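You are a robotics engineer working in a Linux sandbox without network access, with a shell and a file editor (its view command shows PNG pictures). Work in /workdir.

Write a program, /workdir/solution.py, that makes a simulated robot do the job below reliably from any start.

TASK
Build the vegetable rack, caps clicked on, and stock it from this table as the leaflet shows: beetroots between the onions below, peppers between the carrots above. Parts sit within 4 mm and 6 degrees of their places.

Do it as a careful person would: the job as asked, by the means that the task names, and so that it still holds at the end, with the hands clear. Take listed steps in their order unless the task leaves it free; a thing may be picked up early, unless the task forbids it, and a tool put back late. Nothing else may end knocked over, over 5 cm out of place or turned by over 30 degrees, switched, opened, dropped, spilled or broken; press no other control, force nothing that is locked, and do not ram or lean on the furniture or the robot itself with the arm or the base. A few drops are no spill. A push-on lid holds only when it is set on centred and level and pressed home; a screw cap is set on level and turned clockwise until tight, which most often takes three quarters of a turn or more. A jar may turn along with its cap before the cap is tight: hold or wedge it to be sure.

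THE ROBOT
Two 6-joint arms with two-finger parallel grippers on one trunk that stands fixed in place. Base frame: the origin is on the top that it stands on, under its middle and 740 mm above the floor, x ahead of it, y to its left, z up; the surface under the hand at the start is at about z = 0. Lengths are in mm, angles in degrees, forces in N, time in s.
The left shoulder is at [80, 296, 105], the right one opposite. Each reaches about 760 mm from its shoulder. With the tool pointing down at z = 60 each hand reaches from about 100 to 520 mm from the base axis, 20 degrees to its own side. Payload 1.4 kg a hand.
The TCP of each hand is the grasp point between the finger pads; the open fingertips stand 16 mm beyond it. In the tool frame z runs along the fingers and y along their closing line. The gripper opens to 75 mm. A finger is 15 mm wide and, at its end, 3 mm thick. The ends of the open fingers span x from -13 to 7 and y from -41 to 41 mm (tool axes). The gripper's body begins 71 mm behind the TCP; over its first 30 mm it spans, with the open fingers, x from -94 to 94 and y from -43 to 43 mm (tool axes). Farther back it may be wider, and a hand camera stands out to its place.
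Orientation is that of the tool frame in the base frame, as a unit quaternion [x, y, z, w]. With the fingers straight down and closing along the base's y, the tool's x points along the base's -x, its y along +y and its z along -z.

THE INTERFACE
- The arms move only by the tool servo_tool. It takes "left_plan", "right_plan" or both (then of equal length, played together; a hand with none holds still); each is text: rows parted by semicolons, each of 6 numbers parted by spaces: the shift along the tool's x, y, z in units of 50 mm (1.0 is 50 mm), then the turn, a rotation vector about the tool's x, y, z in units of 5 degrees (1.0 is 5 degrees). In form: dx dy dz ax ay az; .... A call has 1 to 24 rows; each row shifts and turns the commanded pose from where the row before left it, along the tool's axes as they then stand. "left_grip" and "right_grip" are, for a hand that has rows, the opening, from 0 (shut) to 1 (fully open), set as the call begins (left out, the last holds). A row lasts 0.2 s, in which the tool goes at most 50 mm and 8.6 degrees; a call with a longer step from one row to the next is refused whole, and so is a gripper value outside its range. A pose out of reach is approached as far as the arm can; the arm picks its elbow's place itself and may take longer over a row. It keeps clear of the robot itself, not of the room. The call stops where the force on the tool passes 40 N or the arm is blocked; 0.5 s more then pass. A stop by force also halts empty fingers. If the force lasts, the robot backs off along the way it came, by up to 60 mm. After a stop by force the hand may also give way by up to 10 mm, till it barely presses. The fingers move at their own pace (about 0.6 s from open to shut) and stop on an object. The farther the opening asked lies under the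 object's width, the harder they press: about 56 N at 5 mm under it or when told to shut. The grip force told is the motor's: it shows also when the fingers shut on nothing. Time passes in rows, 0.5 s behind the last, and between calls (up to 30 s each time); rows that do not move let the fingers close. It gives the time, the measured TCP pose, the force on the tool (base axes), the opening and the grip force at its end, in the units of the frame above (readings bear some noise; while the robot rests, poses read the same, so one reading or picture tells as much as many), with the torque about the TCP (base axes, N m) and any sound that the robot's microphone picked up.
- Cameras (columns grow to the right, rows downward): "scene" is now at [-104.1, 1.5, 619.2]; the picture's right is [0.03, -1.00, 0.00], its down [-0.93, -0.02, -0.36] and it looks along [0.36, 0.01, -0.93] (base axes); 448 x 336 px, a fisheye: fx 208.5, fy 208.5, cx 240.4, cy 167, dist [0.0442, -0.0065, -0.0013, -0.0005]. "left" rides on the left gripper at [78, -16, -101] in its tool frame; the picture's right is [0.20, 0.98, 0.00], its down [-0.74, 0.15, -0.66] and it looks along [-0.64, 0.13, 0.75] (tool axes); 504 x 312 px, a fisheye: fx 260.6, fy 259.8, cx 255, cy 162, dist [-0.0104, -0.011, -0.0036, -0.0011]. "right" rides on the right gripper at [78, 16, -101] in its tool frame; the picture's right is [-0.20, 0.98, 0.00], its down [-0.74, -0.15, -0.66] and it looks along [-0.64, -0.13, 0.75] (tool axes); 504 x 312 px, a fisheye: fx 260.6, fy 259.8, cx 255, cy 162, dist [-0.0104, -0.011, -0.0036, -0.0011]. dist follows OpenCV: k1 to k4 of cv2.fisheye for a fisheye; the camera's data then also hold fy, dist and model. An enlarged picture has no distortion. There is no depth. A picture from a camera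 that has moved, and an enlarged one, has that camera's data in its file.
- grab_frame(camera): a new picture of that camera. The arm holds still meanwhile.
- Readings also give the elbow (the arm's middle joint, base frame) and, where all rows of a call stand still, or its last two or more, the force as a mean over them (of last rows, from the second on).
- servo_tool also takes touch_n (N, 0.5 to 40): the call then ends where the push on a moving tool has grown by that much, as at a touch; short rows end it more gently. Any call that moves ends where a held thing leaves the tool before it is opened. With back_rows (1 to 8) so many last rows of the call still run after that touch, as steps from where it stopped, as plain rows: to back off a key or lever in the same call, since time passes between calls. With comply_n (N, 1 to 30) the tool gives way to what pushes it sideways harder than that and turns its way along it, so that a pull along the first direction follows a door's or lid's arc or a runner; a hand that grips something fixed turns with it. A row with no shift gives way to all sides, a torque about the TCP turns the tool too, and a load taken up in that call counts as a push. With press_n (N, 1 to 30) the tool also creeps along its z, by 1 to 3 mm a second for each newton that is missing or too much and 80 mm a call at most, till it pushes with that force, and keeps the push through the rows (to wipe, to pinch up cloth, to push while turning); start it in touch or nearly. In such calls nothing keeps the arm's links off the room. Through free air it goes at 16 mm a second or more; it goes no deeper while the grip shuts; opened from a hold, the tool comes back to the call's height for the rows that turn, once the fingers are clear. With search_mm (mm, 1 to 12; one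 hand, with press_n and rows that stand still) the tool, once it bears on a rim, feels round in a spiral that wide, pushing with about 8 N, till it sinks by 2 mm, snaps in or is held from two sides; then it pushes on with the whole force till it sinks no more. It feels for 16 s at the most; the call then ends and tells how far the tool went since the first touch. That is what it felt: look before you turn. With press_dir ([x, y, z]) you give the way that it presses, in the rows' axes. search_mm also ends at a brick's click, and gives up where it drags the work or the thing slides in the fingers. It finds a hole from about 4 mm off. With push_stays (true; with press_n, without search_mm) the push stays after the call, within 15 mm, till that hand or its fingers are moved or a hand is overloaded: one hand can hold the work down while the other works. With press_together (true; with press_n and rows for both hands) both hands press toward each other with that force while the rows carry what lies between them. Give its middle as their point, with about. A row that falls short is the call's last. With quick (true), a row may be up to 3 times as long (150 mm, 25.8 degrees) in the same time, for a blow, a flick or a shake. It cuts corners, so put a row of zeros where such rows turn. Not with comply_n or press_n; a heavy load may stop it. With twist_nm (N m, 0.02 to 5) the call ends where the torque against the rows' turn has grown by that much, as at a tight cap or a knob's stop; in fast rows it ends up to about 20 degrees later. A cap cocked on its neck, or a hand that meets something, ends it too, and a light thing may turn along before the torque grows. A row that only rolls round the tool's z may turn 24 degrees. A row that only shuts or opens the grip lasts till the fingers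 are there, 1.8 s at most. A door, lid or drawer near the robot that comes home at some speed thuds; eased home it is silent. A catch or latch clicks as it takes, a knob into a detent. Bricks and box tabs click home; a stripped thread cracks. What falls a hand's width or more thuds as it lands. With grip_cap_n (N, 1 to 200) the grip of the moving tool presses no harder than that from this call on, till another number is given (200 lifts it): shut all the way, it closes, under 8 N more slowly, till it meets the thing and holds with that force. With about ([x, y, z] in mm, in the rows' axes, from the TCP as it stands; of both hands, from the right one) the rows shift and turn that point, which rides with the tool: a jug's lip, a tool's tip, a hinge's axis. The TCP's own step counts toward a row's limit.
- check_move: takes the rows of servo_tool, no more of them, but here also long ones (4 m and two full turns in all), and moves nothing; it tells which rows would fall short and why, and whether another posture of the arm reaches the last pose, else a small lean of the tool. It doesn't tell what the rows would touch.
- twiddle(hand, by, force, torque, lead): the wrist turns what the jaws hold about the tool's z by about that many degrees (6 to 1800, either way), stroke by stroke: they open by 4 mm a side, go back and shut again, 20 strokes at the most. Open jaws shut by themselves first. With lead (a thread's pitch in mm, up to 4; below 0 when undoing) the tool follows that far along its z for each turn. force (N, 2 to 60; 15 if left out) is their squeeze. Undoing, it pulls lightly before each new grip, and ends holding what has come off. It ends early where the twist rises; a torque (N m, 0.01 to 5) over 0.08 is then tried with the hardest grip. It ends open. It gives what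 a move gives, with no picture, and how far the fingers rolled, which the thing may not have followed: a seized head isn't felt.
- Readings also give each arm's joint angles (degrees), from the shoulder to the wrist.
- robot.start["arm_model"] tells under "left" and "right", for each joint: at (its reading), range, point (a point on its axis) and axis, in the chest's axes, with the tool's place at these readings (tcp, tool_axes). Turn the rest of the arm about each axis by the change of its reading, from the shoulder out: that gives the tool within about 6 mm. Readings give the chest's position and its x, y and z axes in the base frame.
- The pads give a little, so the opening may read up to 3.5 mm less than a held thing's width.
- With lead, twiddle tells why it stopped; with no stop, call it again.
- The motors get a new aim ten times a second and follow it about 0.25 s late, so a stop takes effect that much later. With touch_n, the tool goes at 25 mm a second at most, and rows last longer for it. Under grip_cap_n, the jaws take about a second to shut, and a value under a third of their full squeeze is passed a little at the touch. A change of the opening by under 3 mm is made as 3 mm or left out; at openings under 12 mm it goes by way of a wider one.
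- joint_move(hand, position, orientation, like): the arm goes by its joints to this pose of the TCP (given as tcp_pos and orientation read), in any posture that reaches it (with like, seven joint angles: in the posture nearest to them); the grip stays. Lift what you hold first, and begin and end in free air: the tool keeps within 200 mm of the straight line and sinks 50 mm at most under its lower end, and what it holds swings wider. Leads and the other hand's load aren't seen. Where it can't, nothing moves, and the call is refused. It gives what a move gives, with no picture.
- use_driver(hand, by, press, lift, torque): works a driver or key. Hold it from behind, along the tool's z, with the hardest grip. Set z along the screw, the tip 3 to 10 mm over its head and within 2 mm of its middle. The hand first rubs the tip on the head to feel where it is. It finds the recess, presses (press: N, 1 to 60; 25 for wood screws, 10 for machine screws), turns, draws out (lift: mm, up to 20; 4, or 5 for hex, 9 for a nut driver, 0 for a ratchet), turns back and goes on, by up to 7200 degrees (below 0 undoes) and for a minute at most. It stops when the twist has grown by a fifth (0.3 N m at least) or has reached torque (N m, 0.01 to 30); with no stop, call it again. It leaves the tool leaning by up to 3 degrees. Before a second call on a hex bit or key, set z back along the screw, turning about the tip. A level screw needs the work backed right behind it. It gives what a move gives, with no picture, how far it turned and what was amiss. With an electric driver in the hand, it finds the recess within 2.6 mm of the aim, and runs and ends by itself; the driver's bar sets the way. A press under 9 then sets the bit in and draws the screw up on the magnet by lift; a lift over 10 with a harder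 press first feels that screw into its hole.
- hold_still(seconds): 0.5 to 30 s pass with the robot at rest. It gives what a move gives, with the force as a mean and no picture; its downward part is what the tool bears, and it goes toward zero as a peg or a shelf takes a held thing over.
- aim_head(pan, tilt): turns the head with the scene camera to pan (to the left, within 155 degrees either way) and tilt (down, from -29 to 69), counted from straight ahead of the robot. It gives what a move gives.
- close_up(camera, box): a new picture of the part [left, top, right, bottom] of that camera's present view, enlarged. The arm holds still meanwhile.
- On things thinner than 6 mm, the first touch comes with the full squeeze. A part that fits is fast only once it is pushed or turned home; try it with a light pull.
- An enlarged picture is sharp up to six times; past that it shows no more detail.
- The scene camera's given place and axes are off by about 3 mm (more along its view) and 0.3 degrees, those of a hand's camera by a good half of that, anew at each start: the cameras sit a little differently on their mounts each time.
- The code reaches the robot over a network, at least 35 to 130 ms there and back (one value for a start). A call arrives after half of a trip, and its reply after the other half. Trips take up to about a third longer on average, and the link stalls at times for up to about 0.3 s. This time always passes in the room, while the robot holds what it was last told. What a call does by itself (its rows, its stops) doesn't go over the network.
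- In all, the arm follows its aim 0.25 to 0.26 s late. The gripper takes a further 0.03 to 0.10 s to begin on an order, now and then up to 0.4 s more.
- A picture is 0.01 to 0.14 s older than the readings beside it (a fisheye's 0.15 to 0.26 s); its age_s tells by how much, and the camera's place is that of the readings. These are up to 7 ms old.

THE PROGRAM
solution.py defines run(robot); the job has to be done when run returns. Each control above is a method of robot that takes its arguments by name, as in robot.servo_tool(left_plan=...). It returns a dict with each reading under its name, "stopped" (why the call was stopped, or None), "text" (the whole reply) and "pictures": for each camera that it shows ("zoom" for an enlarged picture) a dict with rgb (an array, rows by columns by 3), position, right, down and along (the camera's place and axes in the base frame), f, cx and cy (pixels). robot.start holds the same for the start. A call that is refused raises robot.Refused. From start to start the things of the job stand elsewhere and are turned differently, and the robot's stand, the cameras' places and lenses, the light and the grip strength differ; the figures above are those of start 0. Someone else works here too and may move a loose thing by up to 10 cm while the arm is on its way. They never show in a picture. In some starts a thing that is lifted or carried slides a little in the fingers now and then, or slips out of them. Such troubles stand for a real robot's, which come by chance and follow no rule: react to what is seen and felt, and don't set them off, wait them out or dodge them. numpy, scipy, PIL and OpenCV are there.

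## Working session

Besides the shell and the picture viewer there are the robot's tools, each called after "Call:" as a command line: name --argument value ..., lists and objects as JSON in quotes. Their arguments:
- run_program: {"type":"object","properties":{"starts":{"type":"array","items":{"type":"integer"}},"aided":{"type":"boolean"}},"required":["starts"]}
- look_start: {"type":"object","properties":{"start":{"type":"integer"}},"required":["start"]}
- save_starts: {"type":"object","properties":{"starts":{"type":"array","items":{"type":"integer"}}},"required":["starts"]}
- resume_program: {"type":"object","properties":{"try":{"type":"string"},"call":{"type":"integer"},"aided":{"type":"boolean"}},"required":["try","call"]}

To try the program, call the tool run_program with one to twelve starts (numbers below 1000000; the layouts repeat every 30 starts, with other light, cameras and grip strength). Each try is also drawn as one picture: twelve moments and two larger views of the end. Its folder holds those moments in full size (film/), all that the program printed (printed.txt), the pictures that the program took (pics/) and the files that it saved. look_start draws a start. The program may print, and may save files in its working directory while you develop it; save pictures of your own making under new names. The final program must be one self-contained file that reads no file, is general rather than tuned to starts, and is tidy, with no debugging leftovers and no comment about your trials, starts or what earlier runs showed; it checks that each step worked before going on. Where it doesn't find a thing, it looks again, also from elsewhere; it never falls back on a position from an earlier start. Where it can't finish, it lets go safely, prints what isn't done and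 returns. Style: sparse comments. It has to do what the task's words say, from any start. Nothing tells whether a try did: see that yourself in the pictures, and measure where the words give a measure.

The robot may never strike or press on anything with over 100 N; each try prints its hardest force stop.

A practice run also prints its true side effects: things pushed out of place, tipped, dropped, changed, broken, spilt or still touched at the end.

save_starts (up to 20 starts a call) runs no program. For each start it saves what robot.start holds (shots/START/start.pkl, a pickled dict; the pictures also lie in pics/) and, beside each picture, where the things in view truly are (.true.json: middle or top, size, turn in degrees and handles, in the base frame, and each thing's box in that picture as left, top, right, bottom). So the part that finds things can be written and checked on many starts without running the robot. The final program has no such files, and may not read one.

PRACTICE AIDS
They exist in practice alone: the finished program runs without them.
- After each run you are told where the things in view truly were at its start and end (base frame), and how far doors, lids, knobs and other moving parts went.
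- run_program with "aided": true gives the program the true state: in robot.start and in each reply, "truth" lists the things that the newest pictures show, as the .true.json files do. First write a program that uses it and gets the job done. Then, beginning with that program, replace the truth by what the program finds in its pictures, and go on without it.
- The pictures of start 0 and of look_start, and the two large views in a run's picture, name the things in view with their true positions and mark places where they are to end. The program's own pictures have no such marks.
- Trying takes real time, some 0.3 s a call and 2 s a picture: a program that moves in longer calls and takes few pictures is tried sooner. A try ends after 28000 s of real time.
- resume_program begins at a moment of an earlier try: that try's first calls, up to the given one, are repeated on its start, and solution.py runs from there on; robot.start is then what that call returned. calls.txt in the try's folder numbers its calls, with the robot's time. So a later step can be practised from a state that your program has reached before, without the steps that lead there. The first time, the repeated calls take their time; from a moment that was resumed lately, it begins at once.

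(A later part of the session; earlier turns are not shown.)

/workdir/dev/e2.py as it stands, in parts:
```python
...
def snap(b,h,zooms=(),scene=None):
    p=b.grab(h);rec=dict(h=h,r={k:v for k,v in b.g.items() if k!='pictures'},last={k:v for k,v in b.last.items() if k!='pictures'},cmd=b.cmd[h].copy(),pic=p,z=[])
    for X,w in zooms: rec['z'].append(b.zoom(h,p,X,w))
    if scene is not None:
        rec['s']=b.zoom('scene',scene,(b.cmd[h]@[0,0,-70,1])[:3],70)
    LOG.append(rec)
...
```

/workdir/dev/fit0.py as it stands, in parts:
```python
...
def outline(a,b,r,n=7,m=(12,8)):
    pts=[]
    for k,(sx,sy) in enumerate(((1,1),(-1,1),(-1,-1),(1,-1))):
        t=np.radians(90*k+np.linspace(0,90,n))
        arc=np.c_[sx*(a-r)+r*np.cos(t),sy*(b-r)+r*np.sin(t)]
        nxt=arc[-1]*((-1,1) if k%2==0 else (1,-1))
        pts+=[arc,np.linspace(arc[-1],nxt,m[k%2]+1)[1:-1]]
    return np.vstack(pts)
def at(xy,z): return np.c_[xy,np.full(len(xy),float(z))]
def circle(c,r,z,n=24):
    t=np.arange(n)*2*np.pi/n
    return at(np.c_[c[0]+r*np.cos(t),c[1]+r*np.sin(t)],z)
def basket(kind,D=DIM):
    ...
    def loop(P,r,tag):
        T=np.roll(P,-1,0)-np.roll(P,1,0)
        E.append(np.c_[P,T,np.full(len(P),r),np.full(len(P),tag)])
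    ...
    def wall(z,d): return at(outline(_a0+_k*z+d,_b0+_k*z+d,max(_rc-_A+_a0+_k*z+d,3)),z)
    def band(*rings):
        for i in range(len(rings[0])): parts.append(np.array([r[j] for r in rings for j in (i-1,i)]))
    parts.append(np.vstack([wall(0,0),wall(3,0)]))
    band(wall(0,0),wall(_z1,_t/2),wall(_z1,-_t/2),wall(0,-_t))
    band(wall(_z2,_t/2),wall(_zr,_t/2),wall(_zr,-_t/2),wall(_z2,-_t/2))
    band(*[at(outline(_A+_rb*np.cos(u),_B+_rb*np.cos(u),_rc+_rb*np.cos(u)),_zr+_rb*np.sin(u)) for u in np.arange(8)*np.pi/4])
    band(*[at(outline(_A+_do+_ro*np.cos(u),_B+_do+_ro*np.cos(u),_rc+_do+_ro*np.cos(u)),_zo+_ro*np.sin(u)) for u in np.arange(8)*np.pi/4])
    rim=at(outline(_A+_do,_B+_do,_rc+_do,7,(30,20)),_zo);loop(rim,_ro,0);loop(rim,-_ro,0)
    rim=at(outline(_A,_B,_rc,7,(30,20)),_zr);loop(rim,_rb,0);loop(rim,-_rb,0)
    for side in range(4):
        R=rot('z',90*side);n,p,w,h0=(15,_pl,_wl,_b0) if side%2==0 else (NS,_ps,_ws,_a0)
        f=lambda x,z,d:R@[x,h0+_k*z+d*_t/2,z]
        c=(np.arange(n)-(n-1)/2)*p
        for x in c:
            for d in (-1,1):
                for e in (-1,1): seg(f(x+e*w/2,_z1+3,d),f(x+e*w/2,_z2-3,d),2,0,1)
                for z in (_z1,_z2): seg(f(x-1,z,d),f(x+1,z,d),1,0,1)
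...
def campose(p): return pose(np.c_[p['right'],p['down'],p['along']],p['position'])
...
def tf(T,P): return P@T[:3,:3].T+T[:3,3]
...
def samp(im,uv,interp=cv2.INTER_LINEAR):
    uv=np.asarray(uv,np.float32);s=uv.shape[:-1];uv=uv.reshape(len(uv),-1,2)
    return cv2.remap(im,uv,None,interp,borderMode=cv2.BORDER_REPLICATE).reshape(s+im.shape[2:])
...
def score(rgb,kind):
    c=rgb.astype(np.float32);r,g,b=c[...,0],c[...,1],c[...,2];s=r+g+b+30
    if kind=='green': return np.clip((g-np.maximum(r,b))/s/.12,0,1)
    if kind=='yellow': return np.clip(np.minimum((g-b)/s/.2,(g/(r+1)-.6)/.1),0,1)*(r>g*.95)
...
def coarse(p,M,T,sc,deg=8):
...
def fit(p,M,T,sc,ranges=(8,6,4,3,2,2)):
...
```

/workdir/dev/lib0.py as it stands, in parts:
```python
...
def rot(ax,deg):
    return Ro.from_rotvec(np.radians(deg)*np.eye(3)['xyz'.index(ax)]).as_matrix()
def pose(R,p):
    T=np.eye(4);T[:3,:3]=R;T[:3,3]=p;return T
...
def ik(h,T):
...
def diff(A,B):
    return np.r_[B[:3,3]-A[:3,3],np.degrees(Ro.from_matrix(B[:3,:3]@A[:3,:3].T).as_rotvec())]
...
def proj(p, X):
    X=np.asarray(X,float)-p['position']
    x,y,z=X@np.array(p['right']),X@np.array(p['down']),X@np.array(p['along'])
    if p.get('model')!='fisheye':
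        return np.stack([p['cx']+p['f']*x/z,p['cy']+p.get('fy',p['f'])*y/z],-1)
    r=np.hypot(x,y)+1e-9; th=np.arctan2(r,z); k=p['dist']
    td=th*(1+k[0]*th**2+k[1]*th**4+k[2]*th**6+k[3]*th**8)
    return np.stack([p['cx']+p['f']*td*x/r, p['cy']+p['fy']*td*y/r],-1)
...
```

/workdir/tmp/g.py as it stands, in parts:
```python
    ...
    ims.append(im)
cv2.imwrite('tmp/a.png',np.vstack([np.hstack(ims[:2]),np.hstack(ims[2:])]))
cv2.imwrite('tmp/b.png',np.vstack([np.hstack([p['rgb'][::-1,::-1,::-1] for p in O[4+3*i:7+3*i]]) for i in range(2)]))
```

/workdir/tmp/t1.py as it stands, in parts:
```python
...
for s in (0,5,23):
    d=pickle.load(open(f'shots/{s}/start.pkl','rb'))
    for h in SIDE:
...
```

```bash
cd /workdir; python3 - <<'E'
s=open('dev/fit0.py').read()
import re
s=re.sub(r"DIM=dict\(.*\)","DIM=dict(A=114.8,B=79.9,rc=18.,zr=59.8,rb=2.1,do=0,zo=59.8,ro=1,a0=107.5,b0=72.7,k=0.099,t=1.85,z1=14.45,z2=47.8,pl=12.55,wl=6.28,ps=11.83,ws=5.7,sx=126.5,sy=50.,gR=11.5,gz=62.,yR=12,yz=62.,yz0=43.8,bias=0.,bias2=0.)",s,1)
s=s.replace("    rim=at(outline(_A+_do,_B+_do,_rc+_do,7,(30,20)),_zo);loop(rim,_ro,0);loop(rim,-_ro,0)\n","")
open('dev/fit0.py','w').write(s)
E
cat > tmp/f4.py <<'E'
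import sys;sys.path.insert(0,'dev')
from fit0 import *
S,LOG=pickle.load(open('runs/006_start6/e2.pkl','rb'))
O=pickle.load(open('runs/008_start6/e4.pkl','rb'))
M=basket('green');p=S[1]
T,_=fit(p,M,np.linalg.inv(campose(p))@pose(rot('z',-94),[259,55,0]),score(p['rgb'],'green'));Gs=campose(p)@T;print(Gs)
C=pose(Ro.from_rotvec([-29.48,-36.27,96.77],degrees=True).as_matrix(),[78,16,-100.8])
for p,Rd,a in O:
    h='right';Rc=campose(p)@np.linalg.inv(C)
    sc=score(p['rgb'],'green');T=coarse(p,M,np.linalg.inv(campose(p))@Gs,sc);T,info=fit(p,M,T,sc)
    true=Gs@np.linalg.inv(T)@np.linalg.inv(C)
    print('%5.2f'%a,diff(Rd,Rc),diff(Rc,true),(ik(h,true)-ik(h,Rc)),len(info['r']))
E
python3 tmp/f4.py
```

```text
[[ -0.07   1.    -0.   262.65]
 [ -1.    -0.07  -0.    54.63]
 [ -0.     0.     1.    -1.83]
 [  0.     0.     0.     1.  ]]
 0.00 [-0.08  0.89  0.33  0.03  0.02  0.03] [ -1.4  -11.8   -4.11  -0.72   2.96  -4.99] [-1.95 -0.81  2.09  0.85 -1.63  3.38] 238
 1.00 [ 0.24  1.11  0.21  0.03 -0.06  0.06] [ -0.81 -12.61  -3.8   -0.7    2.75  -5.14] [-2.12 -0.96  2.31  0.7  -1.65  3.25] 233
 2.00 [ 0.01  1.11  0.26  0.1  -0.08 -0.01] [  0.15 -12.02  -3.76  -0.48   2.28  -5.24] [-2.18 -1.09  2.52  0.23 -1.57  3.17] 242
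 1.00 [ 0.32  0.9   0.26  0.06 -0.06 -0.01] [ -2.2  -11.93  -4.9   -0.89   2.36  -4.94] [-1.75 -0.95  2.61  0.41 -1.4   3.3 ] 235
 0.00 [ 0.45  0.58  0.11  0.02 -0.01 -0.05] [ -2.58 -11.55  -3.95  -0.86   2.72  -4.9 ] [-1.74 -0.78  2.11  0.87 -1.54  3.38] 227
-1.00 [ 0.35  1.04  0.04 -0.01 -0.02  0.06] [ -3.65 -11.59  -5.17  -0.97   3.    -4.81] [-1.56 -0.77  2.25  0.93 -1.43  3.59] 232
-2.00 [ 0.18  1.26  0.42  0.02 -0.05  0.01] [ -3.19 -11.62  -4.84  -0.72   3.09  -4.66] [-1.65 -0.91  2.29  0.83 -1.5   3.45] 239
-1.00 [ 0.42  1.09  0.    0.12 -0.    0.09] [ -1.15 -11.66  -4.01  -0.5    2.96  -4.95] [-1.95 -0.91  2.13  0.74 -1.56  3.43] 230
 0.00 [ 0.01  0.98  0.18  0.03 -0.   -0.02] [ -0.81 -12.2   -3.61  -0.7    3.06  -5.06] [-2.12 -0.74  1.89  1.03 -1.74  3.29] 234
 1.00 [ 0.36  0.98  0.19  0.01 -0.03  0.03] [ -0.89 -12.39  -3.55  -0.7    2.77  -5.2 ] [-2.1  -0.9   2.17  0.8  -1.65  3.34] 229
 0.00 [0.37 1.09 0.26 0.1  0.04 0.05] [ -1.85 -12.03  -4.06  -0.79   2.83  -4.98] [-1.89 -0.84  2.16  0.85 -1.57  3.36] 231
 0.00 [-0.1   1.05  0.4   0.09 -0.06  0.04] [ -1.25 -12.07  -4.2   -0.75   2.83  -5.05] [-1.99 -0.83  2.19  0.77 -1.6   3.34] 227<stdin>:3: DeprecationWarning: 'count' is passed as positional argument
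```

```bash
cd /workdir
cat > tmp/o.py <<'E'
import sys;sys.path.insert(0,'dev');sys.path.insert(0,'tmp')
from fit0 import *
ims=[]
for s in (0,2,4,10,18,23,14,25):
    d=pickle.load(open(f'shots/{s}/start.pkl','rb'));p=d['pictures']['scene']
    k=.42;X,Y=np.meshgrid(np.arange(800,-100,-1/k),np.arange(900,-1100,-1/k),indexing='ij')
    im=samp(p['rgb'][:,:,::-1].copy(),proj(p,np.stack([X,Y,0*X],-1)),cv2.INTER_CUBIC)
    for x in range(0,800,100):
        cv2.putText(im,str(x),(0,int((800-x)*k)),0,.35,(0,0,255))
        for y in range(-1000,900,100):cv2.circle(im,(int((900-y)*k),int((800-x)*k)),1,(255,0,255),-1)
    for y in range(-1000,900,200):cv2.putText(im,str(y),(int((900-y)*k)-10,10),0,.35,(0,0,255))
    cv2.putText(im,str(s),(30,40),0,.8,(0,0,255),2);ims.append(im)
cv2.imwrite('tmp/a.png',np.vstack([np.hstack(ims[2*i:2*i+2]) for i in range(4)]))
E
python3 tmp/o.py
```

```text
(no output)
```

View /workdir/tmp/a.png

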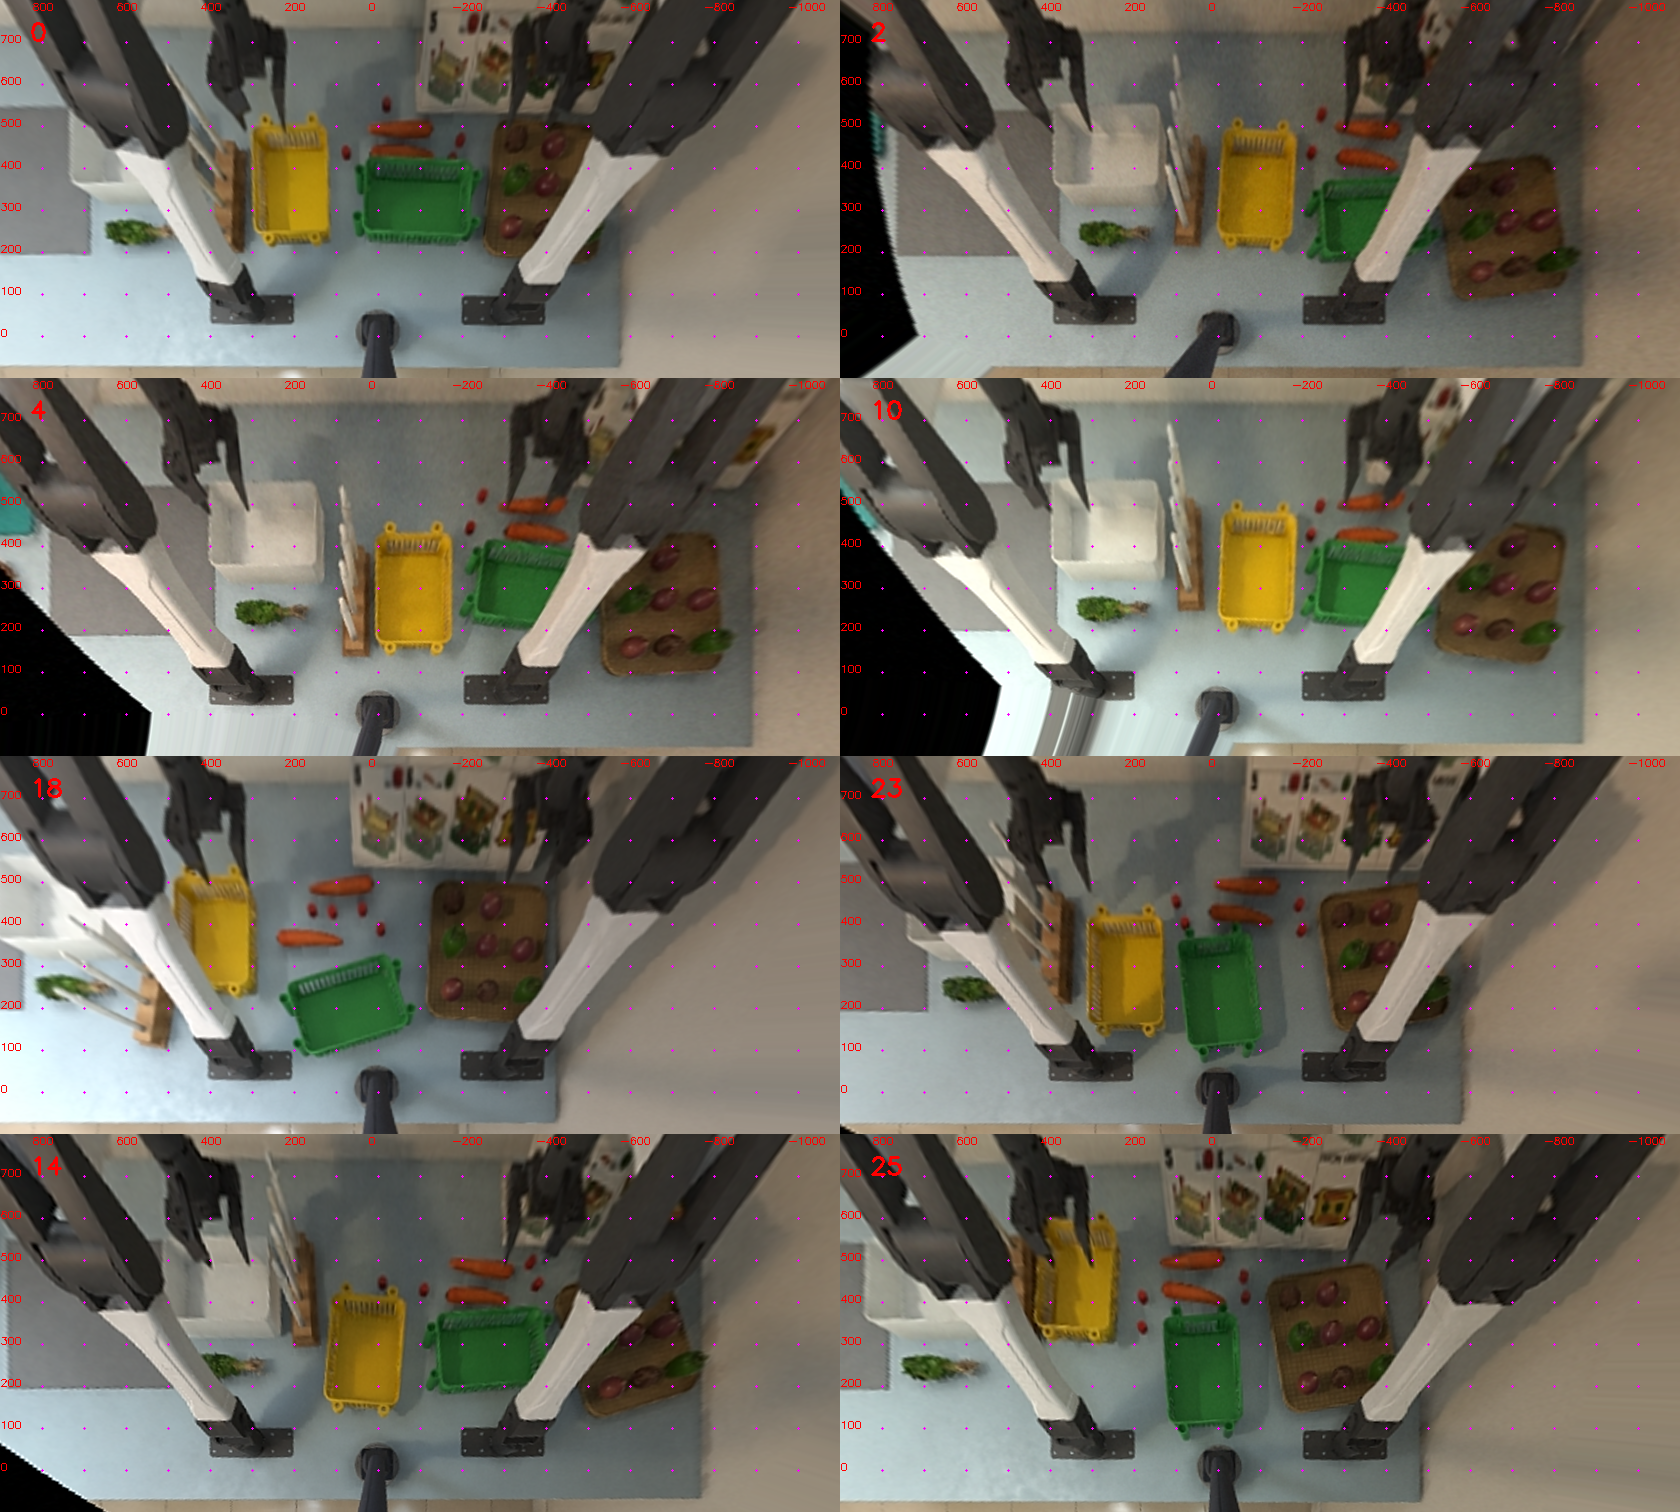

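```bash
cd /workdir; cat > tmp/h.py <<'E'
import sys,json;sys.path.insert(0,'dev');sys.path.insert(0,'tmp')
from fit0 import *
p=json.load(open('runs/005_start6/pics/008_zoom.json'))
C=campose(p);ray=lambda u,v:C[:3,:3]@[(u/1.2-p['cx'])/p['f'],(v/1.2-p['cy'])/p['f'],1]
B=[C[:3,3]+ray(*u)*(-C[2,3]/ray(*u)[2]) for u in ((147,380),(489,380))];print(B)
a,b=ray(145,115),ray(529,115);t=np.linalg.norm(B[0]-B[1])/np.linalg.norm(a-b);print(C[:3,3]+a*t,C[:3,3]+b*t)
S,LOG=pickle.load(open('runs/006_start6/e2.pkl','rb'))
def plane(p,T,x0,x1,y0,y1,s,g=10):
    U,V=np.meshgrid(np.arange(x0,x1,1/s),np.arange(y1,y0,-1/s));im=samp(p['rgb'][:,:,::-1].copy(),proj(p,tf(T,np.stack([U,V,0*U],-1))),cv2.INTER_CUBIC)
    for x in range(int(np.ceil(x0/g)*g),int(x1),g):
        if x%(2*g)==0:cv2.putText(im,str(x),(int((x-x0)*s)-8,10),0,.3,(0,0,255))
        for y in range(int(np.ceil(y0/g)*g),int(y1),g):cv2.circle(im,(int((x-x0)*s),int((y1-y)*s)),1,(255,0,255),-1)
    for y in range(int(np.ceil(y0/g)*g),int(y1),g):cv2.putText(im,str(y),(0,int((y1-y)*s)),0,.3,(0,0,255))
    return im
ims=[]
off=np.array([3.6,0,-1.8])
for X in ((268,447,0),(328,450,0)):
    X=X+off;d=X-S[7]['position'];ims.append(plane(S[7],pose(rot('z',np.degrees(np.arctan2(d[1],d[0]))-90)@rot('x',90),X),-30,30,10,210,4.5))
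ims.append(plane(S[7],pose(rot('z',-87),np.array([358,451.5,35])+off),-50,50,-140,117,3.5))
for s in (18,0):
    d=pickle.load(open(f'shots/{s}/start.pkl','rb'));ims.append(plane(d['pictures']['scene'],pose(rot('z',-90),[0,0,-740]),300,1000,-900,600,.6,50))
cv2.imwrite('tmp/a.png',np.hstack([i[:899] for i in ims]))
E
python3 tmp/h.py
```

```text
[array([534.9 ,  25.33,   0.  ]), array([ 534.35, -398.88,    0.  ])]
[691.27  24.46 258.66] [ 690.72 -399.75  258.66]
```

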